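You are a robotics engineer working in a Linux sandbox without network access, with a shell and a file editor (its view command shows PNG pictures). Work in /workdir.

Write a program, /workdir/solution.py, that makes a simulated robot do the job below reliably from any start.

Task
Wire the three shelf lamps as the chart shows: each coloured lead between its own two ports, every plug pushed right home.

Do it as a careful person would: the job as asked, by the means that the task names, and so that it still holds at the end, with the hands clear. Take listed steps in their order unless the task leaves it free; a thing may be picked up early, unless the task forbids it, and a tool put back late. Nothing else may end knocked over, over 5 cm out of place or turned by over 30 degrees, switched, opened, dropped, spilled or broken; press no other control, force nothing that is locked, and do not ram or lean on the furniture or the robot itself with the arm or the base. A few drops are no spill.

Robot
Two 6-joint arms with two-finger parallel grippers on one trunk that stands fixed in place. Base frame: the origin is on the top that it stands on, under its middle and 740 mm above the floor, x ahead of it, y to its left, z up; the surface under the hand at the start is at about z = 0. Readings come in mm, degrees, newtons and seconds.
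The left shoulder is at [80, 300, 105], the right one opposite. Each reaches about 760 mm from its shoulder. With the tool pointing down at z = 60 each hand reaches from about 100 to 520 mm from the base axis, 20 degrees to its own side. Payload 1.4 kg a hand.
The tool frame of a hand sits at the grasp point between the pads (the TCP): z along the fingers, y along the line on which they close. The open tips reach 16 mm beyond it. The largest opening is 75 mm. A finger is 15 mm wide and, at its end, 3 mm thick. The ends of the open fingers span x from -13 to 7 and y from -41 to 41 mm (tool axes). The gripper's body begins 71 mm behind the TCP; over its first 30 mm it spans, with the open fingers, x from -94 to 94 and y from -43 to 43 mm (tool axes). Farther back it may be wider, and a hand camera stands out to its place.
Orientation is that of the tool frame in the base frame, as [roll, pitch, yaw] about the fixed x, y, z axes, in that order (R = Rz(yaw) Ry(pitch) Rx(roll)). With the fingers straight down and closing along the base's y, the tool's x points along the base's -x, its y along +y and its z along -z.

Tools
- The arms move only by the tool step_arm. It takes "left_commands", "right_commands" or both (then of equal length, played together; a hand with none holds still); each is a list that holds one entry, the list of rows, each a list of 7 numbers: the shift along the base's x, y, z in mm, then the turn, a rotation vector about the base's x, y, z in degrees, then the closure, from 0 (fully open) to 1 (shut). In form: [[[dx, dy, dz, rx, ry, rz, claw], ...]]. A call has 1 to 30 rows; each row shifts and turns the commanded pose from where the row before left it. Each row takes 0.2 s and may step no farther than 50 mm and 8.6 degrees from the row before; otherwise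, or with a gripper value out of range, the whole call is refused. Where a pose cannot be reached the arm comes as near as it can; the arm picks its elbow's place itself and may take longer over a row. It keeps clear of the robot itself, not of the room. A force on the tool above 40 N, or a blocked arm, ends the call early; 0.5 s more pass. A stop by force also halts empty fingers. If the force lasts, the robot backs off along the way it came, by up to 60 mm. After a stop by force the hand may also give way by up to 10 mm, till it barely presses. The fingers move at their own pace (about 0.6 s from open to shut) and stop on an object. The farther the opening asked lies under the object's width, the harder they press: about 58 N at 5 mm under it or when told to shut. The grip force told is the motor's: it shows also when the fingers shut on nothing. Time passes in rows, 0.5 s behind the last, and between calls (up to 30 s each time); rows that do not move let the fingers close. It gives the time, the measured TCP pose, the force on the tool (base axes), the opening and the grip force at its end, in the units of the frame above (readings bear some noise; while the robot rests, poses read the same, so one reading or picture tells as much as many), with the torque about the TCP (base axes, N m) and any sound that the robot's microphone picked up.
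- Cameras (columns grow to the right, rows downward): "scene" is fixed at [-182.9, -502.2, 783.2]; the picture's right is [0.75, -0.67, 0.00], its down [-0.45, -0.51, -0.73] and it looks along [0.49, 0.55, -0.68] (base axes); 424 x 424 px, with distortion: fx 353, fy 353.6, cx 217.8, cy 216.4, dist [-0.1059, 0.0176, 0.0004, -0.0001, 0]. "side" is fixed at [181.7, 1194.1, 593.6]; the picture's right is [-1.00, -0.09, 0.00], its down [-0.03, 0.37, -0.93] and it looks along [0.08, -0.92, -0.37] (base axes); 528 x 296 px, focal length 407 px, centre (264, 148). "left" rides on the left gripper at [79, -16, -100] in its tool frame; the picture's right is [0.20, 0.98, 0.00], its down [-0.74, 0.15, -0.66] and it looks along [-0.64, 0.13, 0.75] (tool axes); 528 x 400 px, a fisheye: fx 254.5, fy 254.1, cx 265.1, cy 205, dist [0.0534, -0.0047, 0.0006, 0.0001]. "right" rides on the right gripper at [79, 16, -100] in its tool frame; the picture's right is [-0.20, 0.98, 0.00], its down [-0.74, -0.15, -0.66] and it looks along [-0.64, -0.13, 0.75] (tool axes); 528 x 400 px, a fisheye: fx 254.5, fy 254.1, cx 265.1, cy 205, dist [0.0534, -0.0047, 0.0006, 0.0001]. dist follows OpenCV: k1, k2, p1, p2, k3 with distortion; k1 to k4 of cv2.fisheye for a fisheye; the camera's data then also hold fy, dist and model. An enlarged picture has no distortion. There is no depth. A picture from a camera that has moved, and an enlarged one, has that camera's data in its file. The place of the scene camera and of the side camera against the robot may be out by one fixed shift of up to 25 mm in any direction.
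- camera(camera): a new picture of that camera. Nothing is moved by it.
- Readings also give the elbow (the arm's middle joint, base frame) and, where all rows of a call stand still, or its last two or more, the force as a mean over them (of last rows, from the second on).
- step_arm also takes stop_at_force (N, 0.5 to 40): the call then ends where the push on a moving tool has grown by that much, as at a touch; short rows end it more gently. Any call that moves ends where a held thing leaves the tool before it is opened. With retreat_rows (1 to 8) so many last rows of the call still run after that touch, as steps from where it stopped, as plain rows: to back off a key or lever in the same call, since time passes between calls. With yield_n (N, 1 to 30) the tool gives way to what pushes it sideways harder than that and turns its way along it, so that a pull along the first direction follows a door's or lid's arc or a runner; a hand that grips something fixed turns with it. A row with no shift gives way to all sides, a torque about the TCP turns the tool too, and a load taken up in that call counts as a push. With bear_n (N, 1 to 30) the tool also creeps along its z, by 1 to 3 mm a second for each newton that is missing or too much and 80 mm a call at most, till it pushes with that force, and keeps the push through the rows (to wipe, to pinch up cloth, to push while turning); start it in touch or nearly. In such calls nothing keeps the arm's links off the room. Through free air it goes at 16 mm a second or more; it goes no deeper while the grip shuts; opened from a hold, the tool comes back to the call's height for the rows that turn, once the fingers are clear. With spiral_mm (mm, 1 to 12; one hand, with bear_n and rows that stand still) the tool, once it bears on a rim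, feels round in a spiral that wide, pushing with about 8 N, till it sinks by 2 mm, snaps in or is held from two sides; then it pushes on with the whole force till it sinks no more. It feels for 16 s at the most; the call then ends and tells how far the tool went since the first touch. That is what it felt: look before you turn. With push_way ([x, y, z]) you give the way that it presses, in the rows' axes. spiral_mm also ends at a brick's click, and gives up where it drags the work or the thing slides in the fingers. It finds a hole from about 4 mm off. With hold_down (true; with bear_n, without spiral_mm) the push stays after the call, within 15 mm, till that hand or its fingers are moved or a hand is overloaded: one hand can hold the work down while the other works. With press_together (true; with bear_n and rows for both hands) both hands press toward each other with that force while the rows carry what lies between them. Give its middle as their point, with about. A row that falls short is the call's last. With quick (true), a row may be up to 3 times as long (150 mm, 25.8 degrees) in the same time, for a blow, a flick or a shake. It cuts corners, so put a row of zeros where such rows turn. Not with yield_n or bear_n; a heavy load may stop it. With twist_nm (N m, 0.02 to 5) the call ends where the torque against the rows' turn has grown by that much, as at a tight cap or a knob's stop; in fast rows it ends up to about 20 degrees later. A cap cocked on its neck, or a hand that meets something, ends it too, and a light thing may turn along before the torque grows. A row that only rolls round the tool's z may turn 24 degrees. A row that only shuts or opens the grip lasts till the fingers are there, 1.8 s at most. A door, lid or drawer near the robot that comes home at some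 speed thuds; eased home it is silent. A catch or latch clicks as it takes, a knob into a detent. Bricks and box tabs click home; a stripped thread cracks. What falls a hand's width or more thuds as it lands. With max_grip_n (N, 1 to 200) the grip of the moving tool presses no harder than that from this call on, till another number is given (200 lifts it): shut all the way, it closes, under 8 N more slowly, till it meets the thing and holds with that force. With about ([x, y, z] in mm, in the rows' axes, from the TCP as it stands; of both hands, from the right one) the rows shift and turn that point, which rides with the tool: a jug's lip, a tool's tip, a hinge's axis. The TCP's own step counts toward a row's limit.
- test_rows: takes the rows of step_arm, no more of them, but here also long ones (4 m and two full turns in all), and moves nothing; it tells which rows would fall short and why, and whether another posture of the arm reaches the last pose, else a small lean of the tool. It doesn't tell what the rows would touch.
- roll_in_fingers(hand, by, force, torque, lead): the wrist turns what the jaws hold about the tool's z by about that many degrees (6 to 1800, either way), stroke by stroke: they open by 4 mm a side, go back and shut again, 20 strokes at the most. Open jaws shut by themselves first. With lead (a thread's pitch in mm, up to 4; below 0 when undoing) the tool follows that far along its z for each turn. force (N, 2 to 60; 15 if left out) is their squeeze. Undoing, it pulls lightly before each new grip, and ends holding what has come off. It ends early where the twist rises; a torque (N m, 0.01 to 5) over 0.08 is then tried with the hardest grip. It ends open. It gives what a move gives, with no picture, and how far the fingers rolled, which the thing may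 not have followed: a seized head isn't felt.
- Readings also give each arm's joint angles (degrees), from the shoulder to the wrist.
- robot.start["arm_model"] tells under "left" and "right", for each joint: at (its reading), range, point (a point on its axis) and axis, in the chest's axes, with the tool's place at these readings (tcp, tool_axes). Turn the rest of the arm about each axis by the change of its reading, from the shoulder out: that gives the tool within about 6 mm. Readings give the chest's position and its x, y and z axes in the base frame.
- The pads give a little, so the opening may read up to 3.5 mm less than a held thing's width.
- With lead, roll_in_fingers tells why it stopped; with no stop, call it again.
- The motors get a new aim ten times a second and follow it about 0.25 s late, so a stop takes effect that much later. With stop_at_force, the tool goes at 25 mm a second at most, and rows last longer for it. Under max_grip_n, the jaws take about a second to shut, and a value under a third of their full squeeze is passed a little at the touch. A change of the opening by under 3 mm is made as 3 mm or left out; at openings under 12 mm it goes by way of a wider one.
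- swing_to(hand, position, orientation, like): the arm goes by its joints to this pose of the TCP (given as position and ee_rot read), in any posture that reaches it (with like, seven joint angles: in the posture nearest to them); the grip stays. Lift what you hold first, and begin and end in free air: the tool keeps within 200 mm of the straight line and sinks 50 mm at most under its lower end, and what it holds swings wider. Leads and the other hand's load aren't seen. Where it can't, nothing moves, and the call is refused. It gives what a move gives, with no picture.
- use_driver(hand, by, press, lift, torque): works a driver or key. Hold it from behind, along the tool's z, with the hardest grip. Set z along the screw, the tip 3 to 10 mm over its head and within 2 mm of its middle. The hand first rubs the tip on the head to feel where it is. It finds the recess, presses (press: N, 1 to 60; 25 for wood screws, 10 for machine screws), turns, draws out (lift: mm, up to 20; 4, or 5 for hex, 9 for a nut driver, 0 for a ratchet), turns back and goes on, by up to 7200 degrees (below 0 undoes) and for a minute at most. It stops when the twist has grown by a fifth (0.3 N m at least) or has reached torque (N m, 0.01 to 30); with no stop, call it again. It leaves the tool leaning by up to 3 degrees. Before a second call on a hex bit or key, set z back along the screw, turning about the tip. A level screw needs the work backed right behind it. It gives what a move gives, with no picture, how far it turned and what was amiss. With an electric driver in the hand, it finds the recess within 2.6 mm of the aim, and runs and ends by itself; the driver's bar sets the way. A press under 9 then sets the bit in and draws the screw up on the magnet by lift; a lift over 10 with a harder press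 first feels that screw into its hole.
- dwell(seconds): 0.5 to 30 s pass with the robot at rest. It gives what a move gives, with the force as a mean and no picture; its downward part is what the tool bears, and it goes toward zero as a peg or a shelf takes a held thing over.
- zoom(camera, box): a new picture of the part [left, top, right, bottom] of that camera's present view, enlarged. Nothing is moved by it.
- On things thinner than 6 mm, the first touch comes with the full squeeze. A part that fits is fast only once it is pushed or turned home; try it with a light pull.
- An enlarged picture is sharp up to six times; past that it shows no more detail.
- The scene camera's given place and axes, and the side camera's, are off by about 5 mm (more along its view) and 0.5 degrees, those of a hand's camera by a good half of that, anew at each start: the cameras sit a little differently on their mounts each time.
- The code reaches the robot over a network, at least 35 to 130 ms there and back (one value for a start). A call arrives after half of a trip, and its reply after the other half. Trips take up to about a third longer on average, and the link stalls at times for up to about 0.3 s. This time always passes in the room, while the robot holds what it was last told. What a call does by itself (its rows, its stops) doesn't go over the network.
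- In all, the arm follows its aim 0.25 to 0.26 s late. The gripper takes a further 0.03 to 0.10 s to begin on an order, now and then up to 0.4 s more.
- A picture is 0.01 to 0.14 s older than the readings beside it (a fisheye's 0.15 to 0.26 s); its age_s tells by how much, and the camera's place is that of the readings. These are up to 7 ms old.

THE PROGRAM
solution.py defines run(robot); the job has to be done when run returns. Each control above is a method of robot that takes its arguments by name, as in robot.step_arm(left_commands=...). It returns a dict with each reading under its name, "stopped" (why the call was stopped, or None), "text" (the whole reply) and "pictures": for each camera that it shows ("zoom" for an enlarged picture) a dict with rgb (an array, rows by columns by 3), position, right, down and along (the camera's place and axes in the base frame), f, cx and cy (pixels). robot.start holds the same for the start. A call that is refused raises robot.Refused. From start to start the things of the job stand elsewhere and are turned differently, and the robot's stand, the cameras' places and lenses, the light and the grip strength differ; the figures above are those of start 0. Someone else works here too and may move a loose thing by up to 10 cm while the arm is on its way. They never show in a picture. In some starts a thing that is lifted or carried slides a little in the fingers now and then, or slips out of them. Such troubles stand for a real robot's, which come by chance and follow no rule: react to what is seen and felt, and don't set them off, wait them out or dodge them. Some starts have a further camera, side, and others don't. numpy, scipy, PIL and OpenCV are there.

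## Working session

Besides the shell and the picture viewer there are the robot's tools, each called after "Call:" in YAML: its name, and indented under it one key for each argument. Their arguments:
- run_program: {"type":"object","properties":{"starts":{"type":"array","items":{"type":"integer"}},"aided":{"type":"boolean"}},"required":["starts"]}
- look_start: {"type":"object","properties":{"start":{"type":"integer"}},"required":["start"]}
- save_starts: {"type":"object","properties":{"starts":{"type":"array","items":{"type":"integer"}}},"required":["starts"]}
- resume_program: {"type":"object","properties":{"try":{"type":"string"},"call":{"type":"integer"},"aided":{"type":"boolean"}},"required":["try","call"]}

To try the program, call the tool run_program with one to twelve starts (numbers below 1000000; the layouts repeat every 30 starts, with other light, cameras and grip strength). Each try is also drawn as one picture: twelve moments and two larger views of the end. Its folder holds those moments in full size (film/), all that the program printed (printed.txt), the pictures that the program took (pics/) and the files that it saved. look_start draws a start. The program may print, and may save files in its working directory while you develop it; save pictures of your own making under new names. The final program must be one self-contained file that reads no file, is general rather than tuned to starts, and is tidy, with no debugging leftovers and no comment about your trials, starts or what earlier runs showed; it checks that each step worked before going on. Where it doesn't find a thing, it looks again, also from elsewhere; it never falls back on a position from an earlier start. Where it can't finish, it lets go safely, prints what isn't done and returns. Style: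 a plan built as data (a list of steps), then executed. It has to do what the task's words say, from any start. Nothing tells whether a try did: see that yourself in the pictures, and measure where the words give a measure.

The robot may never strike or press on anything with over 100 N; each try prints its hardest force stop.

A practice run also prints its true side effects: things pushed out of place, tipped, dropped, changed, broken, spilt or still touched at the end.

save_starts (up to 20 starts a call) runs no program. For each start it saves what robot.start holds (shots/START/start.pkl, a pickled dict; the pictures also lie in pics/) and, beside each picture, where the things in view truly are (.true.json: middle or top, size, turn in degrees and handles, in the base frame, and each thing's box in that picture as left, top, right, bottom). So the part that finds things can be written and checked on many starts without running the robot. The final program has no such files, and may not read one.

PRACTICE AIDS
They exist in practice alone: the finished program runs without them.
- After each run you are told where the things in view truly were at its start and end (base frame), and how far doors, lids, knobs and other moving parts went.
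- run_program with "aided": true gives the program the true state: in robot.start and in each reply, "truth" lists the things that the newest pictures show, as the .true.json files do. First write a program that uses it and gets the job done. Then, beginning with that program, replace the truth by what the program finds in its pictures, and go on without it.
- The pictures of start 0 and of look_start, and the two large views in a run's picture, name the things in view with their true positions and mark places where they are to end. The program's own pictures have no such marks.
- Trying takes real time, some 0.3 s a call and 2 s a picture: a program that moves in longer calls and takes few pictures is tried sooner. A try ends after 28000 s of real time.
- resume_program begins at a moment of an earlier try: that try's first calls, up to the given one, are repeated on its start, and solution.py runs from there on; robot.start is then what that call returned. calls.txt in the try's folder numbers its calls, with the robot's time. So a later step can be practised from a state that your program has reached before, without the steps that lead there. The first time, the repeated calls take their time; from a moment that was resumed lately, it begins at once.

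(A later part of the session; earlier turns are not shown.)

Call:
run_program:
  starts: [903165,864406,508757,568608,208281,553495,548825,554636,547233,977383,548589,977660]
  aided: false

```text
start 903165: the program ran to its end; ended at 700 s after 388 calls; force stops 0; side effects: none; picture: runs/039_start903165/film.png
truly, at the start (base frame, mm): red lead middle [245.0, 94.0, 4.0]; red barrel plug middle [336.0, 174.0, 6.0], turned -69.0 degrees; red barrel plug middle [369.0, 91.0, 6.0], turned -73.0 degrees; blue lead middle [269.0, 349.0, 3.0]; blue barrel plug middle [390.0, 368.0, 7.0], turned -102.0 degrees; blue barrel plug middle [370.0, 280.0, 7.0], turned -102.0 degrees; yellow lead middle [261.0, -316.0, 3.0]; yellow barrel plug middle [381.0, -290.0, 7.0], turned -100.0 degrees; yellow barrel plug middle [366.0, -379.0, 7.0], turned -100.0 degrees; black lead middle [212.0, -125.0, 3.0]; black barrel plug middle [334.0, -112.0, 7.0], turned -106.0 degrees; black barrel plug middle [310.0, -199.0, 7.0], turned -106.0 degrees; orange lead middle [239.0, 5.0, 4.0]; orange barrel plug middle [359.0, 25.0, 6.0], turned -100.0 degrees; orange barrel plug middle [341.0, -62.0, 7.0], turned -102.0 degrees; wiring chart middle [642.0, 59.0, 178.0], turned -91.0 degrees
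truly, at the end (base frame, mm): red lead middle [317.0, 250.0, 16.0]; red barrel plug middle [427.0, 310.0, 34.0], turned -90.0 degrees; red barrel plug middle [427.0, 217.0, 34.0], turned -90.0 degrees; blue lead middle [321.0, 73.0, 17.0]; blue barrel plug middle [427.0, 173.0, 34.0], turned -90.0 degrees; blue barrel plug middle [427.0, -25.0, 34.0], turned -90.0 degrees; yellow lead middle [320.0, -157.0, 17.0]; yellow barrel plug middle [427.0, -65.0, 34.0], turned -90.0 degrees; yellow barrel plug middle [427.0, -250.0, 34.0], turned -90.0 degrees; black lead middle [319.0, -16.0, 15.0]; black barrel plug middle [427.0, 75.0, 34.0], turned -90.0 degrees; black barrel plug middle [427.0, -105.0, 34.0], turned -90.0 degrees; orange lead middle [325.0, -252.0, 17.0]; orange barrel plug middle [427.0, -145.0, 34.0], turned -90.0 degrees; orange barrel plug middle [427.0, -365.0, 33.0], turned -89.0 degrees; wiring chart middle [642.0, 59.0, 178.0], turned -91.0 degrees
All ten plugs are in their ports and right home.

start 864406: the program ran to its end; ended at 804 s after 447 calls; force stops 0; side effects: none; picture: runs/039_start864406/film.png
truly, at the start (base frame, mm): red lead middle [228.0, 133.0, 3.0]; red barrel plug middle [339.0, 185.0, 7.0], turned -87.0 degrees; red barrel plug middle [344.0, 95.0, 7.0], turned -87.0 degrees; blue lead middle [205.0, 275.0, 3.0]; blue barrel plug middle [310.0, 338.0, 7.0], turned -81.0 degrees; blue barrel plug middle [325.0, 249.0, 7.0], turned -81.0 degrees; yellow lead middle [239.0, -155.0, 3.0]; yellow barrel plug middle [361.0, -148.0, 7.0], turned -108.0 degrees; yellow barrel plug middle [333.0, -234.0, 7.0], turned -108.0 degrees; black lead middle [174.0, -97.0, 4.0]; black barrel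 plug middle [286.0, -49.0, 7.0], turned -88.0 degrees; black barrel plug middle [289.0, -138.0, 6.0], turned -88.0 degrees; orange lead middle [245.0, 12.0, 3.0]; orange barrel plug middle [359.0, 45.0, 7.0], turned -91.0 degrees; orange barrel plug middle [357.0, -44.0, 7.0], turned -91.0 degrees; wiring chart middle [641.0, -94.0, 178.0], turned -89.0 degrees
truly, at the end (base frame, mm): red lead middle [315.0, 311.0, 17.0]; red barrel plug middle [427.0, 360.0, 34.0], turned -90.0 degrees; red barrel plug middle [427.0, 267.0, 34.0], turned -89.0 degrees; blue lead middle [321.0, 127.0, 16.0]; blue barrel plug middle [427.0, 223.0, 34.0], turned -90.0 degrees; blue barrel plug middle [427.0, 25.0, 34.0], turned -91.0 degrees; yellow lead middle [320.0, -106.0, 18.0]; yellow barrel plug middle [427.0, -15.0, 34.0], turned -90.0 degrees; yellow barrel plug middle [427.0, -200.0, 34.0], turned -91.0 degrees; black lead middle [319.0, 37.0, 17.0]; black barrel plug middle [427.0, 125.0, 34.0], turned -90.0 degrees; black barrel plug middle [427.0, -55.0, 34.0], turned -90.0 degrees; orange lead middle [378.0, -166.0, 38.0]; orange barrel plug middle [427.0, -95.0, 33.0], turned -88.0 degrees; orange barrel plug middle [427.0, -315.0, 34.0], turned -91.0 degrees; wiring chart middle [641.0, -94.0, 178.0], turned -89.0 degrees
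Could not put a black plug into splitter 2: the black plug did not go into splitter 2.
All ten plugs are in their ports and right home.

start 508757: the program ran to its end; ended at 737 s after 400 calls; force stops 0; side effects: none; picture: runs/039_start508757/film.png
truly, at the start (base frame, mm): red lead middle [229.0, 281.0, 3.0]; red barrel plug middle [342.0, 238.0, 7.0], turned -133.0 degrees; red barrel plug middle [280.0, 166.0, 7.0], turned -134.0 degrees; blue lead middle [205.0, 318.0, 4.0]; blue barrel plug middle [310.0, 385.0, 7.0], turned -72.0 degrees; blue barrel plug middle [323.0, 299.0, 7.0], turned -84.0 degrees; yellow lead middle [242.0, -314.0, 3.0]; yellow barrel plug middle [342.0, -244.0, 7.0], turned -76.0 degrees; yellow barrel plug middle [363.0, -331.0, 7.0], turned -76.0 degrees; black lead middle [264.0, -65.0, 3.0]; black barrel plug middle [387.0, -59.0, 7.0], turned -109.0 degrees; black barrel plug middle [358.0, -145.0, 7.0], turned -109.0 degrees; orange lead middle [278.0, 77.0, 3.0]; orange barrel plug middle [393.0, 117.0, 7.0], turned -92.0 degrees; orange barrel plug middle [390.0, 28.0, 7.0], turned -92.0 degrees; wiring chart middle [641.0, 75.0, 178.0], turned -88.0 degrees
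truly, at the end (base frame, mm): red lead middle [315.0, 354.0, 16.0]; red barrel plug middle [427.0, 410.0, 34.0], turned -89.0 degrees; red barrel plug middle [427.0, 317.0, 34.0], turned -90.0 degrees; blue lead middle [328.0, 190.0, 29.0]; blue barrel plug middle [426.0, 273.0, 33.0], turned -91.0 degrees; blue barrel plug middle [427.0, 75.0, 34.0], turned 90.0 degrees; yellow lead middle [320.0, -56.0, 17.0]; yellow barrel plug middle [427.0, 35.0, 34.0], turned -90.0 degrees; yellow barrel plug middle [427.0, -150.0, 34.0], turned -91.0 degrees; black lead middle [319.0, 85.0, 16.0]; black barrel plug middle [427.0, -5.0, 34.0], turned -91.0 degrees; orange lead middle [324.0, -153.0, 15.0]; orange barrel plug middle [427.0, -45.0, 34.0], turned -90.0 degrees; orange barrel plug middle [427.0, -265.0, 34.0], turned -91.0 degrees; wiring chart middle [641.0, 75.0, 178.0], turned -88.0 degrees
All ten plugs are in their ports and right home.

start 568608: the program ran to its end; ended at 875 s after 468 calls; force stops 0; side effects: none; picture: runs/039_start568608/film.png
truly, at the start (base frame, mm): red lead middle [194.0, 99.0, 3.0]; red barrel plug middle [319.0, 120.0, 7.0], turned -102.0 degrees; red barrel plug middle [291.0, 26.0, 7.0], turned -103.0 degrees; blue lead middle [199.0, 386.0, 3.0]; blue barrel plug middle [321.0, 390.0, 7.0], turned -109.0 degrees; blue barrel plug middle [291.0, 305.0, 7.0], turned -109.0 degrees; yellow lead middle [231.0, -231.0, 3.0]; yellow barrel plug middle [317.0, -142.0, 7.0], turned -69.0 degrees; yellow barrel plug middle [352.0, -226.0, 7.0], turned -66.0 degrees; black lead middle [186.0, -134.0, 4.0]; black barrel plug middle [302.0, -92.0, 7.0], turned -92.0 degrees; black barrel plug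 middle [298.0, -196.0, 6.0], turned -97.0 degrees; orange lead middle [279.0, 90.0, 3.0]; orange barrel plug middle [391.0, 140.0, 7.0], turned -87.0 degrees; orange barrel plug middle [395.0, 51.0, 7.0], turned -88.0 degrees; wiring chart middle [632.0, -71.0, 178.0], turned -90.0 degrees
truly, at the end (base frame, mm): red lead middle [315.0, 311.0, 29.0]; red barrel plug middle [427.0, 267.0, 34.0], turned 90.0 degrees; red barrel plug middle [426.0, 360.0, 33.0], turned -89.0 degrees; blue lead middle [321.0, 126.0, 16.0]; blue barrel plug middle [427.0, 223.0, 34.0], turned -90.0 degrees; blue barrel plug middle [427.0, 25.0, 34.0], turned -90.0 degrees; yellow lead middle [320.0, -105.0, 17.0]; yellow barrel plug middle [427.0, -15.0, 34.0], turned -90.0 degrees; yellow barrel plug middle [427.0, -200.0, 34.0], turned -90.0 degrees; black lead middle [319.0, 36.0, 17.0]; black barrel plug middle [427.0, 125.0, 34.0], turned -89.0 degrees; black barrel plug middle [427.0, -55.0, 34.0], turned -90.0 degrees; orange lead middle [325.0, -201.0, 15.0]; orange barrel plug middle [427.0, -95.0, 34.0], turned -90.0 degrees; orange barrel plug middle [427.0, -315.0, 34.0], turned -91.0 degrees; wiring chart middle [632.0, -71.0, 178.0], turned -90.0 degrees
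Could not put a red plug into power out: the fingers did not shut on the red plug alone.
Could not put a black plug into splitter 2: the fingers did not shut on the black plug alone.
All ten plugs are in their ports and right home.

start 208281: the program ran to its end; ended at 836 s after 494 calls; force stops 0; side effects: none; picture: runs/039_start208281/film.png
truly, at the start (base frame, mm): red lead middle [245.0, 189.0, 4.0]; red barrel plug middle [329.0, 270.0, 6.0], turned -67.0 degrees; red barrel plug middle [371.0, 193.0, 7.0], turned -72.0 degrees; blue lead middle [223.0, 255.0, 3.0]; blue barrel plug middle [326.0, 321.0, 7.0], turned -79.0 degrees; blue barrel plug middle [343.0, 233.0, 7.0], turned -80.0 degrees; yellow lead middle [202.0, -225.0, 3.0]; yellow barrel plug middle [314.0, -174.0, 7.0], turned -87.0 degrees; yellow barrel plug middle [318.0, -264.0, 7.0], turned -87.0 degrees; black lead middle [206.0, -54.0, 3.0]; black barrel plug middle [327.0, -32.0, 7.0], turned -101.0 degrees; black barrel plug middle [309.0, -121.0, 7.0], turned -101.0 degrees; orange lead middle [234.0, 179.0, 6.0]; orange barrel plug middle [366.0, 119.0, 6.0], turned -122.0 degrees; orange barrel plug middle [250.0, 73.0, 7.0], turned -139.0 degrees; wiring chart middle [638.0, 73.0, 178.0], turned -91.0 degrees
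truly, at the end (base frame, mm): red lead middle [318.0, 347.0, 15.0]; red barrel plug middle [427.0, 410.0, 34.0], turned -90.0 degrees; red barrel plug middle [427.0, 317.0, 34.0], turned -89.0 degrees; blue lead middle [332.0, 199.0, 17.0]; blue barrel plug middle [427.0, 273.0, 34.0], turned -90.0 degrees; blue barrel plug middle [426.0, 76.0, 34.0], turned -93.0 degrees; yellow lead middle [320.0, -58.0, 17.0]; yellow barrel plug middle [427.0, 35.0, 34.0], turned -90.0 degrees; yellow barrel plug middle [427.0, -150.0, 34.0], turned -90.0 degrees; black lead middle [319.0, 84.0, 15.0]; black barrel plug middle [427.0, 175.0, 34.0], turned -90.0 degrees; black barrel plug middle [427.0, -5.0, 34.0], turned -90.0 degrees; orange lead middle [326.0, -146.0, 16.0]; orange barrel plug middle [427.0, -45.0, 34.0], turned -90.0 degrees; orange barrel plug middle [427.0, -265.0, 34.0], turned -91.0 degrees; wiring chart middle [638.0, 73.0, 178.0], turned -91.0 degrees
Could not put a orange plug into green lamp: the fingers did not get down to the lead.
All ten plugs are in their ports and right home.

start 553495: the program ran to its end; ended at 727 s after 397 calls; force stops 0; side effects: none; picture: runs/039_start553495/film.png
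truly, at the start (base frame, mm): red lead middle [218.0, 63.0, 3.0]; red barrel plug middle [335.0, 100.0, 7.0], turned -94.0 degrees; red barrel plug middle [329.0, 10.0, 7.0], turned -94.0 degrees; blue lead middle [199.0, 268.0, 3.0]; blue barrel plug middle [321.0, 258.0, 7.0], turned -116.0 degrees; blue barrel plug middle [281.0, 177.0, 7.0], turned -116.0 degrees; yellow lead middle [217.0, -311.0, 3.0]; yellow barrel plug middle [314.0, -237.0, 7.0], turned -74.0 degrees; yellow barrel plug middle [338.0, -323.0, 7.0], turned -74.0 degrees; black lead middle [266.0, -165.0, 3.0]; black barrel plug middle [380.0, -120.0, 7.0], turned -90.0 degrees; black barrel plug middle [380.0, -210.0, 7.0], turned -90.0 degrees; orange lead middle [241.0, 19.0, 4.0]; orange barrel plug middle [358.0, 55.0, 7.0], turned -94.0 degrees; orange barrel plug middle [352.0, -35.0, 7.0], turned -94.0 degrees; wiring chart middle [640.0, 8.0, 178.0], turned -92.0 degrees
truly, at the end (base frame, mm): red lead middle [314.0, 315.0, 17.0]; red barrel plug middle [427.0, 360.0, 34.0], turned -90.0 degrees; red barrel plug middle [427.0, 267.0, 34.0], turned -90.0 degrees; blue lead middle [321.0, 124.0, 16.0]; blue barrel plug middle [427.0, 223.0, 34.0], turned -90.0 degrees; blue barrel plug middle [427.0, 25.0, 34.0], turned -90.0 degrees; yellow lead middle [326.0, -129.0, 19.0]; yellow barrel plug middle [427.0, -15.0, 34.0], turned -90.0 degrees; yellow barrel plug middle [427.0, -200.0, 34.0], turned -91.0 degrees; black lead middle [320.0, 30.0, 16.0]; black barrel plug middle [427.0, 125.0, 34.0], turned -90.0 degrees; black barrel plug middle [427.0, -55.0, 34.0], turned -90.0 degrees; orange lead middle [328.0, -188.0, 17.0]; orange barrel plug middle [427.0, -95.0,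 34.0], turned -90.0 degrees; orange barrel plug middle [426.0, -315.0, 34.0], turned -91.0 degrees
All ten plugs are in their ports and right home.

start 548825: the program ran to its end; ended at 697 s after 372 calls; force stops 0; side effects: none; picture: runs/039_start548825/film.png
truly, at the start (base frame, mm): red lead middle [225.0, 195.0, 3.0]; red barrel plug middle [347.0, 208.0, 7.0], turned -106.0 degrees; red barrel plug middle [323.0, 121.0, 7.0], turned -106.0 degrees; blue lead middle [253.0, 351.0, 3.0]; blue barrel plug middle [354.0, 419.0, 7.0], turned -78.0 degrees; blue barrel plug middle [373.0, 331.0, 7.0], turned -78.0 degrees; yellow lead middle [196.0, -237.0, 5.0]; yellow barrel plug middle [313.0, -266.0, 7.0], turned -126.0 degrees; yellow barrel plug middle [264.0, -341.0, 6.0], turned -125.0 degrees; black lead middle [214.0, -181.0, 3.0]; black barrel plug middle [315.0, -114.0, 7.0], turned -77.0 degrees; black barrel plug middle [336.0, -202.0, 7.0], turned -79.0 degrees; orange lead middle [242.0, -49.0, 3.0]; orange barrel plug middle [339.0, 26.0, 7.0], turned -74.0 degrees; orange barrel plug middle [364.0, -61.0, 7.0], turned -74.0 degrees; wiring chart middle [632.0, -1.0, 178.0], turned -92.0 degrees
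truly, at the end (base frame, mm): red lead middle [319.0, 291.0, 17.0]; red barrel plug middle [427.0, 360.0, 34.0], turned -90.0 degrees; red barrel plug middle [427.0, 267.0, 34.0], turned -90.0 degrees; blue lead middle [327.0, 145.0, 17.0]; blue barrel plug middle [427.0, 223.0, 34.0], turned -89.0 degrees; blue barrel plug middle [427.0, 25.0, 34.0], turned -91.0 degrees; yellow lead middle [320.0, -106.0, 17.0]; yellow barrel plug middle [427.0, -15.0, 34.0], turned -90.0 degrees; yellow barrel plug middle [427.0, -200.0, 34.0], turned -91.0 degrees; black lead middle [323.0, 20.0, 15.0]; black barrel plug middle [427.0, 125.0, 33.0], turned -89.0 degrees; black barrel plug middle [427.0, -55.0, 34.0], turned -90.0 degrees; orange lead middle [340.0, -175.0, 18.0]; orange barrel plug middle [427.0, -95.0, 34.0], turned -91.0 degrees; orange barrel plug middle [427.0, -315.0, 33.0], turned -91.0 degrees
All ten plugs are in their ports and right home.

start 554636: the program ran to its end; ended at 583 s after 341 calls; force stops 0; side effects: none; picture: runs/039_start554636/film.png
truly, at the start (base frame, mm): red lead middle [217.0, 186.0, 4.0]; red barrel plug middle [340.0, 179.0, 6.0], turned -113.0 degrees; red barrel plug middle [302.0, 99.0, 7.0], turned -113.0 degrees; blue lead middle [189.0, 290.0, 4.0]; blue barrel plug middle [304.0, 347.0, 6.0], turned -83.0 degrees; blue barrel plug middle [298.0, 264.0, 6.0], turned -77.0 degrees; yellow lead middle [266.0, -190.0, 3.0]; yellow barrel plug middle [381.0, -148.0, 7.0], turned -91.0 degrees; yellow barrel plug middle [379.0, -238.0, 7.0], turned -91.0 degrees; black lead middle [205.0, -146.0, 4.0]; black barrel plug middle [318.0, -98.0, 7.0], turned -88.0 degrees; black barrel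 plug middle [320.0, -187.0, 6.0], turned -88.0 degrees; orange lead middle [269.0, 18.0, 3.0]; orange barrel plug middle [389.0, 41.0, 7.0], turned -101.0 degrees; orange barrel plug middle [373.0, -47.0, 7.0], turned -101.0 degrees; wiring chart middle [636.0, 108.0, 178.0], turned -89.0 degrees
truly, at the end (base frame, mm): red lead middle [338.0, 276.0, 23.0]; red barrel plug middle [427.0, 360.0, 34.0], turned 90.0 degrees; red barrel plug middle [427.0, 267.0, 34.0], turned 90.0 degrees; blue lead middle [324.0, 139.0, 16.0]; blue barrel plug middle [427.0, 223.0, 34.0], turned -90.0 degrees; blue barrel plug middle [427.0, 25.0, 33.0], turned -91.0 degrees; yellow lead middle [324.0, -124.0, 17.0]; yellow barrel plug middle [427.0, -15.0, 34.0], turned -90.0 degrees; yellow barrel plug middle [427.0, -200.0, 34.0], turned -91.0 degrees; black lead middle [323.0, 21.0, 15.0]; black barrel plug middle [427.0, 125.0, 33.0], turned -89.0 degrees; black barrel plug middle [427.0, -55.0, 34.0], turned -91.0 degrees; orange lead middle [340.0, -173.0, 22.0]; orange barrel plug middle [427.0, -95.0, 34.0], turned -91.0 degrees; orange barrel plug middle [427.0, -315.0, 34.0], turned -91.0 degrees; wiring chart middle [636.0, 108.0, 178.0], turned -89.0 degrees
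All ten plugs are in their ports and right home.

start 547233: the program ran to its end; ended at 739 s after 423 calls; force stops 0; side effects: none; picture: runs/039_start547233/film.png
truly, at the start (base frame, mm): red lead middle [182.0, 2.0, 3.0]; red barrel plug middle [244.0, 108.0, 7.0], turned -52.0 degrees; red barrel plug middle [299.0, 37.0, 7.0], turned -52.0 degrees; blue lead middle [194.0, 309.0, 3.0]; blue barrel plug middle [284.0, 392.0, 7.0], turned -69.0 degrees; blue barrel plug middle [316.0, 308.0, 7.0], turned -69.0 degrees; yellow lead middle [215.0, -366.0, 3.0]; yellow barrel plug middle [309.0, -287.0, 7.0], turned -72.0 degrees; yellow barrel plug middle [337.0, -373.0, 7.0], turned -72.0 degrees; black lead middle [238.0, -217.0, 3.0]; black barrel plug middle [333.0, -140.0, 7.0], turned -72.0 degrees; black barrel plug middle [360.0, -226.0, 7.0], turned -72.0 degrees; orange lead middle [267.0, -31.0, 6.0]; orange barrel plug middle [374.0, 30.0, 7.0], turned -85.0 degrees; orange barrel plug middle [382.0, -59.0, 7.0], turned -85.0 degrees; wiring chart middle [638.0, 67.0, 178.0], turned -86.0 degrees
truly, at the end (base frame, mm): red lead middle [314.0, 316.0, 16.0]; red barrel plug middle [427.0, 360.0, 34.0], turned -90.0 degrees; red barrel plug middle [427.0, 267.0, 34.0], turned -90.0 degrees; blue lead middle [321.0, 125.0, 15.0]; blue barrel plug middle [427.0, 223.0, 34.0], turned -90.0 degrees; blue barrel plug middle [427.0, 25.0, 34.0], turned -90.0 degrees; yellow lead middle [320.0, -106.0, 17.0]; yellow barrel plug middle [427.0, -15.0, 34.0], turned -90.0 degrees; yellow barrel plug middle [427.0, -200.0, 34.0], turned -91.0 degrees; black lead middle [321.0, 21.0, 16.0]; black barrel plug middle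 [427.0, 125.0, 34.0], turned -90.0 degrees; black barrel plug middle [427.0, -55.0, 34.0], turned -91.0 degrees; orange lead middle [326.0, -191.0, 18.0]; orange barrel plug middle [427.0, -95.0, 34.0], turned -91.0 degrees; orange barrel plug middle [426.0, -314.0, 34.0], turned -93.0 degrees; wiring chart middle [638.0, 67.0, 178.0], turned -86.0 degrees
All ten plugs are in their ports and right home.

start 977383: the program ran to its end; ended at 700 s after 407 calls; force stops 0; side effects: none; picture: runs/039_start977383/film.png
truly, at the start (base frame, mm): red lead middle [245.0, 106.0, 3.0]; red barrel plug middle [362.0, 143.0, 7.0], turned -94.0 degrees; red barrel plug middle [355.0, 53.0, 7.0], turned -94.0 degrees; blue lead middle [194.0, 249.0, 3.0]; blue barrel plug middle [308.0, 294.0, 7.0], turned -90.0 degrees; blue barrel plug middle [308.0, 204.0, 7.0], turned -90.0 degrees; yellow lead middle [222.0, -351.0, 3.0]; yellow barrel plug middle [319.0, -277.0, 7.0], turned -74.0 degrees; yellow barrel plug middle [343.0, -363.0, 7.0], turned -74.0 degrees; black lead middle [181.0, -164.0, 3.0]; black barrel plug middle [288.0, -103.0, 7.0], turned -82.0 degrees; black barrel plug middle [301.0, -192.0, 7.0], turned -82.0 degrees; orange lead middle [258.0, -49.0, 3.0]; orange barrel plug middle [365.0, 7.0, 7.0], turned -82.0 degrees; orange barrel plug middle [377.0, -82.0, 7.0], turned -82.0 degrees; wiring chart middle [637.0, -54.0, 178.0], turned -89.0 degrees
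truly, at the end (base frame, mm): red lead middle [314.0, 259.0, 17.0]; red barrel plug middle [427.0, 310.0, 34.0], turned -89.0 degrees; red barrel plug middle [427.0, 217.0, 34.0], turned -90.0 degrees; blue lead middle [321.0, 77.0, 15.0]; blue barrel plug middle [427.0, 173.0, 34.0], turned -90.0 degrees; blue barrel plug middle [427.0, -25.0, 33.0], turned -90.0 degrees; yellow lead middle [328.0, -184.0, 19.0]; yellow barrel plug middle [427.0, -65.0, 34.0], turned -90.0 degrees; yellow barrel plug middle [427.0, -250.0, 34.0], turned -90.0 degrees; black lead middle [319.0, -13.0, 16.0]; black barrel plug middle [427.0, 75.0, 34.0], turned -90.0 degrees; black barrel plug middle [426.0, -105.0, 33.0], turned -89.0 degrees; orange lead middle [330.0, -236.0, 16.0]; orange barrel plug middle [427.0, -145.0, 34.0], turned -90.0 degrees; orange barrel plug middle [427.0, -365.0, 33.0], turned -91.0 degrees; wiring chart middle [637.0, -54.0, 178.0], turned -89.0 degrees
All ten plugs are in their ports and right home.

start 548589: the program ran to its end; ended at 1916 s after 1043 calls; force stops 0; side effects: none; picture: runs/039_start548589/film.png
truly, at the start (base frame, mm): red lead middle [165.0, -2.0, 4.0]; red barrel plug middle [280.0, 40.0, 7.0], turned -91.0 degrees; red barrel plug middle [278.0, -50.0, 7.0], turned -93.0 degrees; blue lead middle [259.0, 104.0, 3.0]; blue barrel plug middle [354.0, 181.0, 7.0], turned -73.0 degrees; blue barrel plug middle [381.0, 95.0, 7.0], turned -73.0 degrees; yellow lead middle [201.0, -392.0, 3.0]; yellow barrel plug middle [323.0, -378.0, 7.0], turned -105.0 degrees; yellow barrel plug middle [300.0, -465.0, 7.0], turned -105.0 degrees; black lead middle [235.0, -97.0, 4.0]; black barrel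 plug middle [361.0, -81.0, 6.0], turned -109.0 degrees; black barrel plug middle [331.0, -166.0, 7.0], turned -110.0 degrees; orange lead middle [258.0, -80.0, 3.0]; orange barrel plug middle [372.0, -35.0, 7.0], turned -90.0 degrees; orange barrel plug middle [372.0, -125.0, 7.0], turned -90.0 degrees; wiring chart middle [645.0, -14.0, 178.0], turned -93.0 degrees
truly, at the end (base frame, mm): red lead middle [328.0, 174.0, 18.0]; red barrel plug middle [427.0, 260.0, 34.0], turned -90.0 degrees; red barrel plug middle [427.0, 167.0, 34.0], turned -90.0 degrees; blue lead middle [321.0, 28.0, 17.0]; blue barrel plug middle [426.0, 123.0, 34.0], turned -90.0 degrees; blue barrel plug middle [427.0, -75.0, 34.0], turned -90.0 degrees; yellow lead middle [345.0, -252.0, 19.0]; yellow barrel plug middle [427.0, -115.0, 34.0], turned -89.0 degrees; yellow barrel plug middle [427.0, -300.0, 34.0], turned -90.0 degrees; black lead middle [321.0, -68.0, 15.0]; black barrel plug middle [426.0, -155.0, 33.0], turned 92.0 degrees; black barrel plug middle [427.0, 25.0, 34.0], turned 91.0 degrees; orange lead middle [368.0, -288.0, 21.0]; orange barrel plug middle [427.0, -195.0, 34.0], turned -90.0 degrees; orange barrel plug middle [426.0, -414.0, 34.0], turned 87.0 degrees
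Could not put a yellow plug into splitter 1: the yellow plug did not go into splitter 1.
Could not put a yellow plug into white lamp: the fingers did not shut on the yellow plug alone.
Could not put a yellow plug into white lamp: the fingers did not shut on the yellow plug alone.
Could not put a yellow plug into white lamp: the fingers did not shut on the yellow plug alone.
Could not put a yellow plug into white lamp: the fingers did not shut on the yellow plug alone.
Could not put a yellow plug into white lamp: the fingers did not shut on the yellow plug alone.
Could not put a yellow plug into white lamp: something holds the hand back from white lamp.
Could not check green lamp: the orange plug has come out of green lamp.
Could not put a orange plug into green lamp: no orange plug could be taken.
Could not put a orange plug into green lamp: no orange plug could be taken.
Could not check splitter 1: the yellow plug has come out of splitter 1.
All ten plugs are in their ports and right home.

start 977660: the program ran to its end; ended at 741 s after 413 calls; force stops 0; side effects: none; picture: runs/039_start977660/film.png
truly, at the start (base frame, mm): red lead middle [278.0, 131.0, 4.0]; red barrel plug middle [398.0, 157.0, 7.0], turned -100.0 degrees; red barrel plug middle [383.0, 68.0, 7.0], turned -100.0 degrees; blue lead middle [238.0, 450.0, 3.0]; blue barrel plug middle [361.0, 451.0, 7.0], turned -111.0 degrees; blue barrel plug middle [329.0, 367.0, 7.0], turned -111.0 degrees; yellow lead middle [230.0, -265.0, 3.0]; yellow barrel plug middle [337.0, -206.0, 7.0], turned -83.0 degrees; yellow barrel plug middle [348.0, -295.0, 7.0], turned -83.0 degrees; black lead middle [264.0, -134.0, 3.0]; black barrel plug middle [367.0, -69.0, 7.0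], turned -79.0 degrees; black barrel plug middle [384.0, -157.0, 7.0], turned -79.0 degrees; orange lead middle [230.0, 93.0, 3.0]; orange barrel plug middle [351.0, 110.0, 7.0], turned -103.0 degrees; orange barrel plug middle [331.0, 23.0, 7.0], turned -103.0 degrees; wiring chart middle [643.0, 35.0, 178.0], turned -92.0 degrees
truly, at the end (base frame, mm): red lead middle [315.0, 361.0, 16.0]; red barrel plug middle [427.0, 410.0, 34.0], turned -90.0 degrees; red barrel plug middle [427.0, 317.0, 34.0], turned -90.0 degrees; blue lead middle [321.0, 174.0, 17.0]; blue barrel plug middle [427.0, 273.0, 34.0], turned -90.0 degrees; blue barrel plug middle [427.0, 75.0, 34.0], turned -90.0 degrees; yellow lead middle [330.0, -82.0, 17.0]; yellow barrel plug middle [427.0, 35.0, 34.0], turned -90.0 degrees; yellow barrel plug middle [427.0, -150.0, 34.0], turned -90.0 degrees; black lead middle [332.0, 52.0, 20.0]; black barrel plug middle [427.0, 175.0, 34.0], turned -89.0 degrees; black barrel plug middle [427.0, -5.0, 34.0], turned -90.0 degrees; orange lead middle [328.0, -139.0, 19.0]; orange barrel plug middle [426.0, -45.0, 34.0], turned -90.0 degrees; orange barrel plug middle [427.0, -265.0, 34.0], turned -90.0 degrees
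Could not put a orange plug into green lamp: the fingers did not shut on the orange plug alone.
All ten plugs are in their ports and right home.
```

View /workdir/runs/039_start508757/film.png

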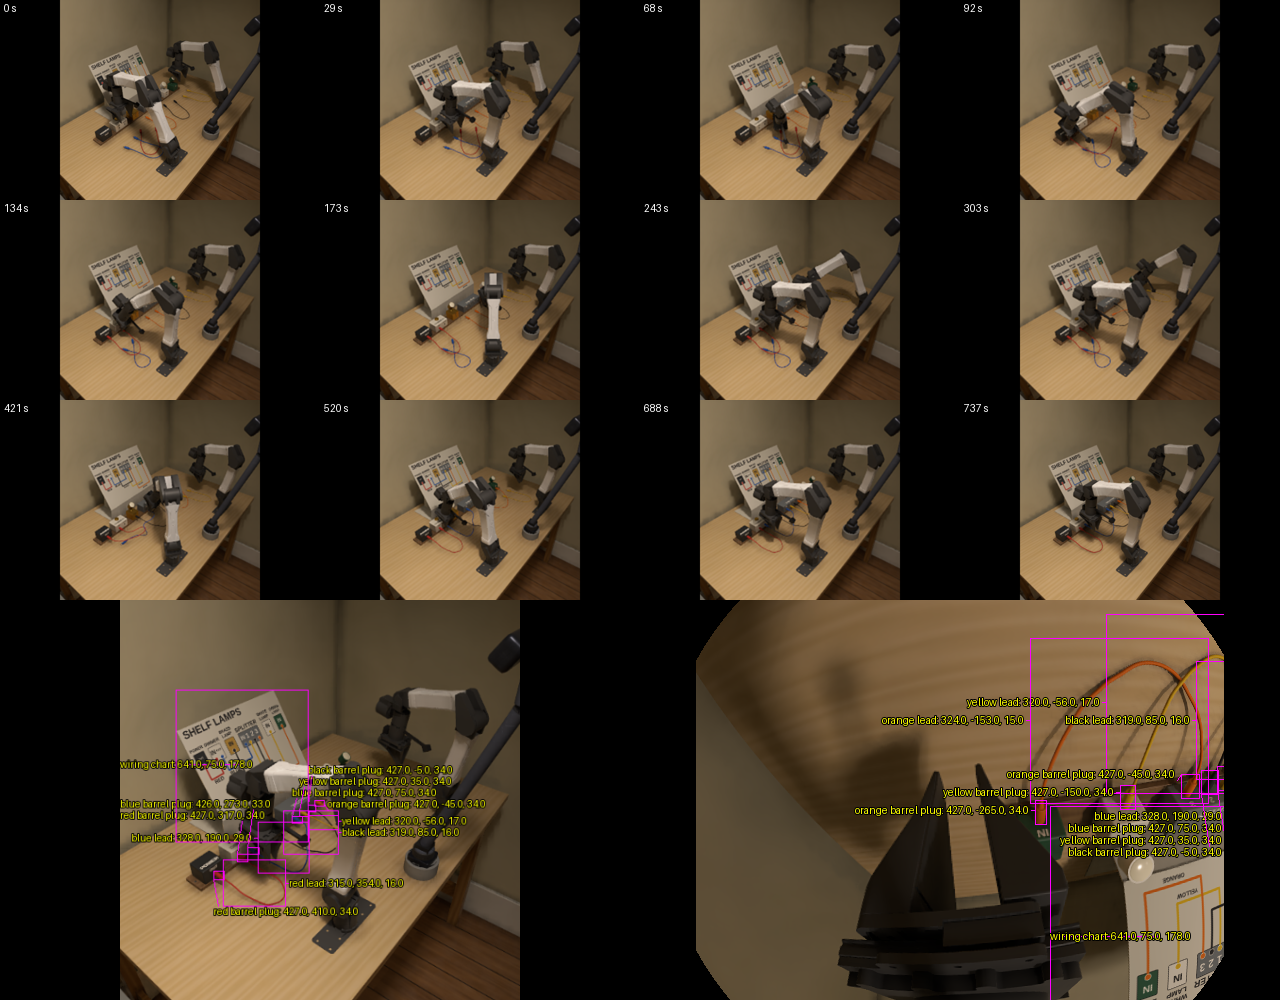

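View /workdir/runs/039_start548589/film.png

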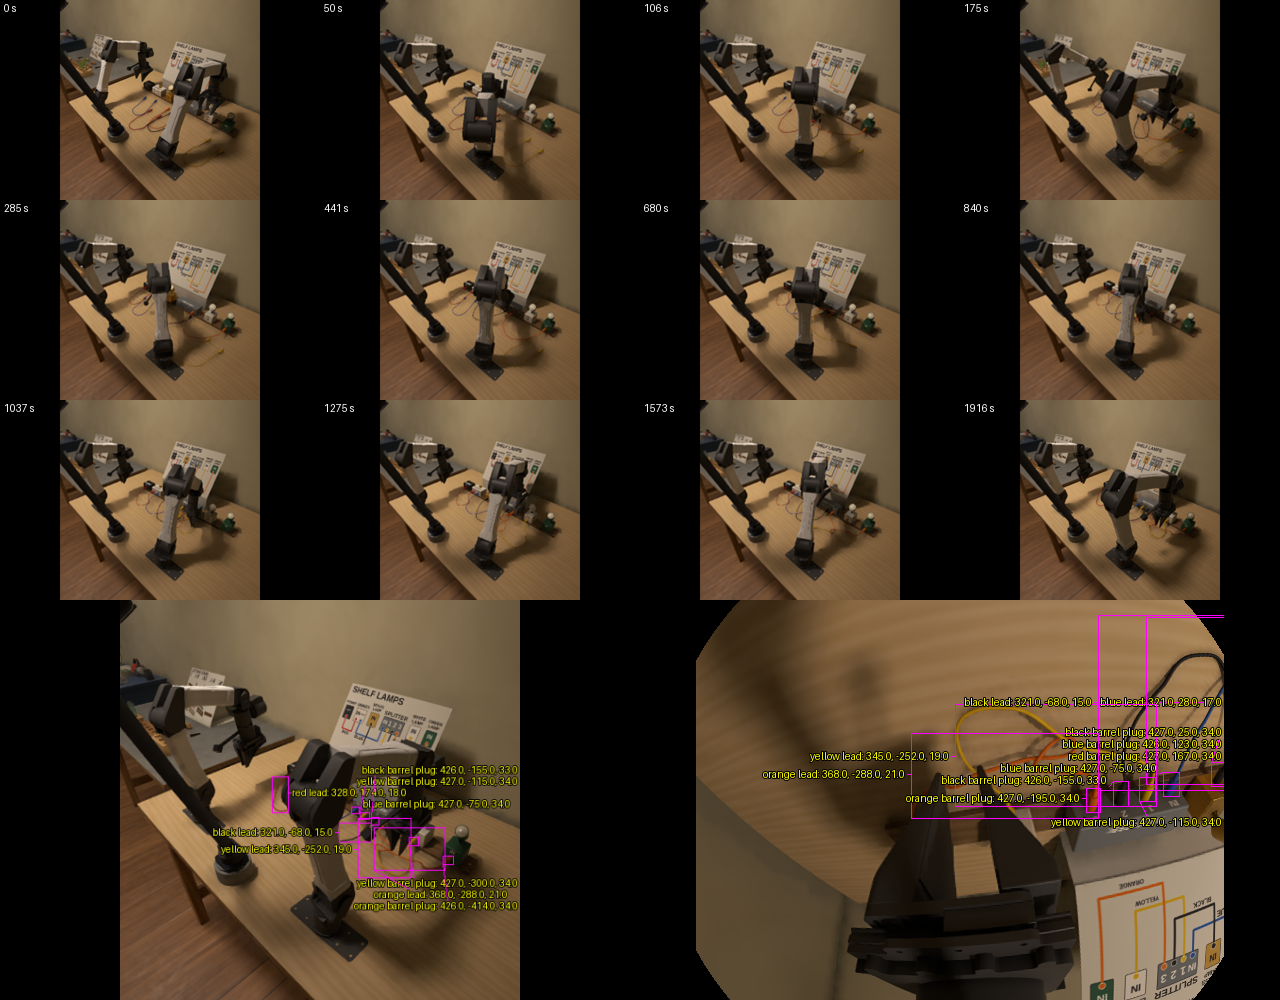

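```bash
cd /workdir; grep -h "  check" runs/035_*/log.txt runs/036_*/log.txt | awk '{print $NF}' | sort | uniq -c | sort -k2 | head -30; grep -h "  check" runs/036_start65998/log.txt | cut -c1-150; ls runs/039_start508757/pics | tail -30; tail -42 runs/039_start508757/calls.txt | cut -c1-150
```

```text
      4 [423.0]
      4 [425.0]
     33 [426.0]
    300 [427.0]
      3 []
  766 c428   check green lamp False (np.float64(0.39), np.float64(2.5), np.float64(1.0)) [  2.1  -0.2 265.4] [426.0]
  769 c431   check green lamp False (np.float64(-0.07), np.float64(2.7), np.float64(1.0)) [  1.9   0.7 187.1] [426.0]
  772 c434   check white lamp False (np.float64(-0.05), np.float64(0.3), np.float64(1.0)) [  5.8   1.  262.1] [427.0]
  775 c437   check splitter 3 False (np.float64(-0.22), np.float64(0.9), np.float64(1.0)) [  4.2   0.5 270. ] [426.0]
  775 c438   check splitter 2 False (np.float64(-0.3), np.float64(-0.3), np.float64(0.94)) [  4.  -39.5 270. ] [427.0]
  784 c442   check splitter 1 False (np.float64(0.13), np.float64(-0.1), np.float64(1.0)) [  4.4   3.7 265.6] [427.0]
  784 c443   check splitter in False (np.float64(0.36), np.float64(0.3), np.float64(0.94)) [  4.3 -36.3 265.6] [427.0]
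  787 c446   check splitter in False (np.float64(0.38), np.float64(0.4), np.float64(0.91)) [ 10.7   2.4 216.1] [427.0]
  790 c449   check brass lamp False (np.float64(0.48), np.float64(-0.5), np.float64(0.97)) [ 12.1   4.7 264.3] [427.0]
  793 c452   check brass lamp False (np.float64(0.47), np.float64(-0.9), np.float64(0.85)) [ 10.8   1.1 189.8] [427.0]
  796 c455   check brass lamp False (np.float64(0.27), np.float64(-0.5), np.float64(0.91)) [  9.2 -57.4 188.1] [427.0]
  800 c458   check dimmer out False (np.float64(-0.08), np.float64(-0.6), np.float64(0.88)) [  9.8   5.2 262.3] [427.0]
  802 c461   check dimmer in False (np.float64(0.0), np.float64(-0.1), np.float64(1.0)) [ 10.1   4.8 268.9] [427.0]
  813 c465   check power out False (np.float64(-0.09), np.float64(-0.0), np.float64(1.0)) [  1.6  10.6 265.4] [427.0]
425_zoom.json
425_zoom.png
428_left.json
428_left.png
429_zoom.json
429_zoom.png
431_left.json
431_left.png
432_zoom.json
432_zoom.png
434_left.json
434_left.png
435_zoom.json
435_zoom.png
437_left.json
437_left.png
438_zoom.json
438_zoom.png
440_left.json
440_left.png
441_zoom.json
441_zoom.png
445_left.json
445_left.png
446_zoom.json
446_zoom.png
448_left.json
448_left.png
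449_zoom.json
449_zoom.png
359 660.7 s camera
360 661.2 s zoom
361 663.8 s step_arm
362 663.9 s camera
363 664.3 s zoom
364 666.6 s step_arm
365 666.7 s camera
366 667.1 s zoom
367 667.4 s zoom
368 675.7 s step_arm
369 679.5 s step_arm
370 679.6 s camera
371 680.1 s zoom
372 687.5 s step_arm
373 693.3 s step_arm
374 693.4 s camera
375 694.0 s zoom
376 694.4 s zoom
377 701.6 s step_arm
378 705.0 s step_arm
379 705.2 s camera
380 705.7 s zoom
381 708.1 s step_arm
382 708.2 s camera
383 708.8 s zoom
384 712.5 s step_arm
385 712.6 s camera
386 713.0 s zoom
387 715.8 s step_arm
388 715.9 s camera
389 716.3 s zoom
390 718.4 s step_arm
391 718.5 s camera
392 718.9 s zoom
393 726.0 s step_arm
394 729.2 s step_arm
395 729.3 s camera
396 729.7 s zoom
397 732.0 s step_arm
398 732.1 s camera
399 732.6 s zoom
400 736.9 s step_arm
```

```bash
cd /workdir; python - <<'E'
import glob, cv2, numpy as np
fs=sorted(glob.glob('runs/039_start508757/pics/*_zoom.png'))[-18:]
ims=[]
for f in fs:
    im=cv2.resize(cv2.imread(f),(210,210)); im=np.clip(im*1.5,0,255).astype(np.uint8)
    cv2.putText(im,f.split('/')[-1][:3],(3,14),0,.5,(255,255,255),1); ims.append(im)
cv2.imwrite('dev/v.png',np.vstack([np.hstack(ims[i:i+6]) for i in range(0,18,6)]))
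E
```

```text
(no output)
```

View /workdir/dev/v.png

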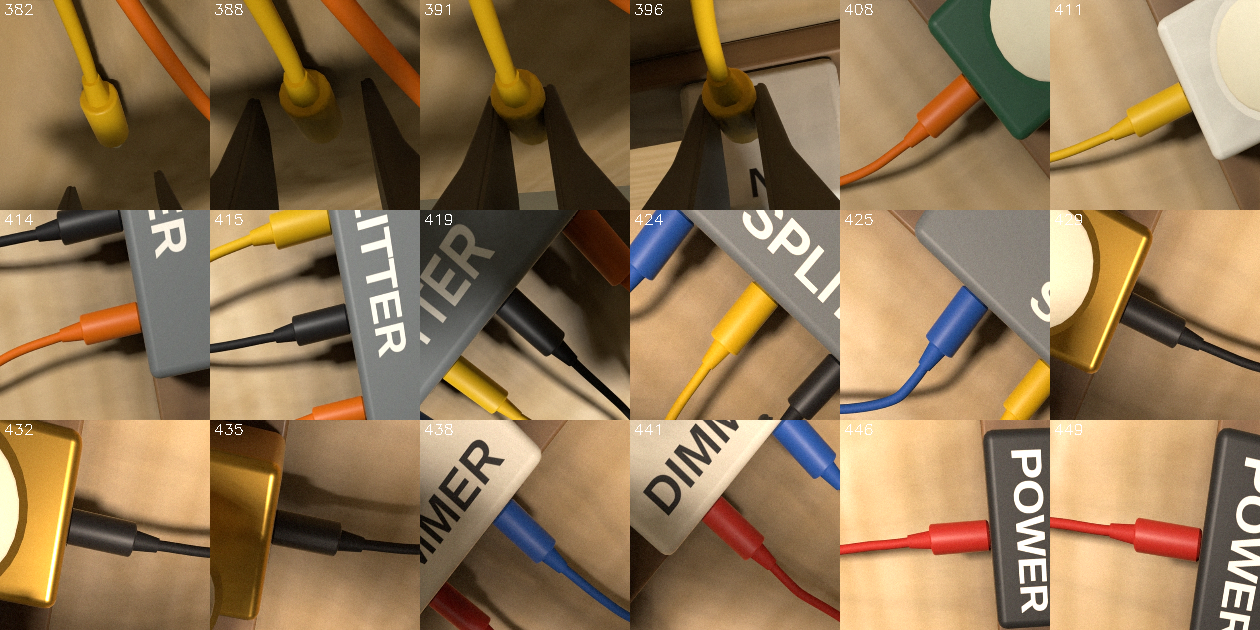

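```bash
cd /workdir; cat > dev/cs.py <<'E'
import glob, cv2, numpy as np, sys, json
run, a, b, kind, cols, size = sys.argv[1], int(sys.argv[2]), int(sys.argv[3]), sys.argv[4], int(sys.argv[5]), int(sys.argv[6])
fs=[f for f in glob.glob(f'runs/{run}/pics/*.png') if any(k in f.split('/')[-1] for k in kind.split(','))]
num=lambda f:int(f.split('/')[-1].split('_')[0])
fs=sorted([f for f in fs if a<=num(f)<=b],key=num)
ims=[]
for f in fs:
    im=cv2.imread(f); im=cv2.resize(im,(size,size if 'zoom' in kind else size*400//528),interpolation=cv2.INTER_AREA); im=(255*(im/255)**.7).astype(np.uint8)
    cv2.putText(im,str(num(f)),(3,14),0,.5,(255,255,255),1); ims.append(im)
while len(ims)%cols: ims.append(0*ims[0])
cv2.imwrite('dev/v.png',np.vstack([np.hstack(ims[i:i+cols]) for i in range(0,len(ims),cols)]))
print(len(fs))
E
ls runs/039_start548589/pics | sed 's/_.*//' | sort -n | tail -1; cat runs/039_start548589/pics/$(ls runs/039_start548589/pics | grep zoom.json | sed -n 50p); python dev/cs.py 039_start548589 330 760 zoom 10 140
```

```text
1109
{"position": [319.2, -240.6, 198.7], "right": [0.1962, 0.9803, 0.0227], "down": [0.7193, -0.1596, 0.6761], "along": [0.6664, -0.1163, -0.7364], "f": 551.9, "cx": 228.7, "cy": 582.4, "age_s": 0.206}62
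```

View /workdir/dev/v.png

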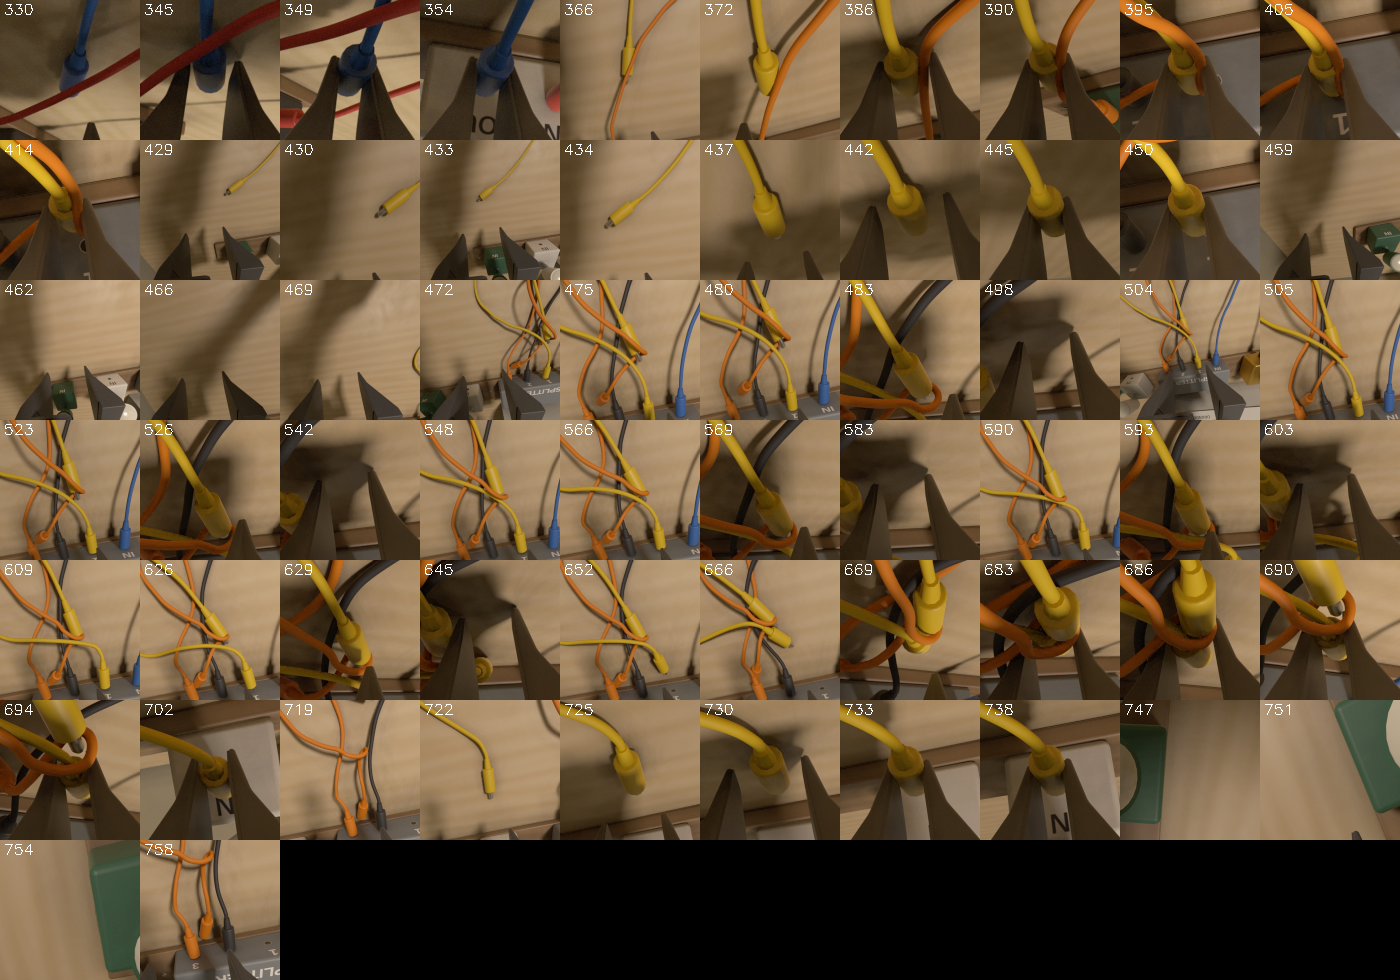

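```bash
cd /workdir; python dev/cs.py 039_start548589 366 405 zoom 3 420
```

```text
6
```

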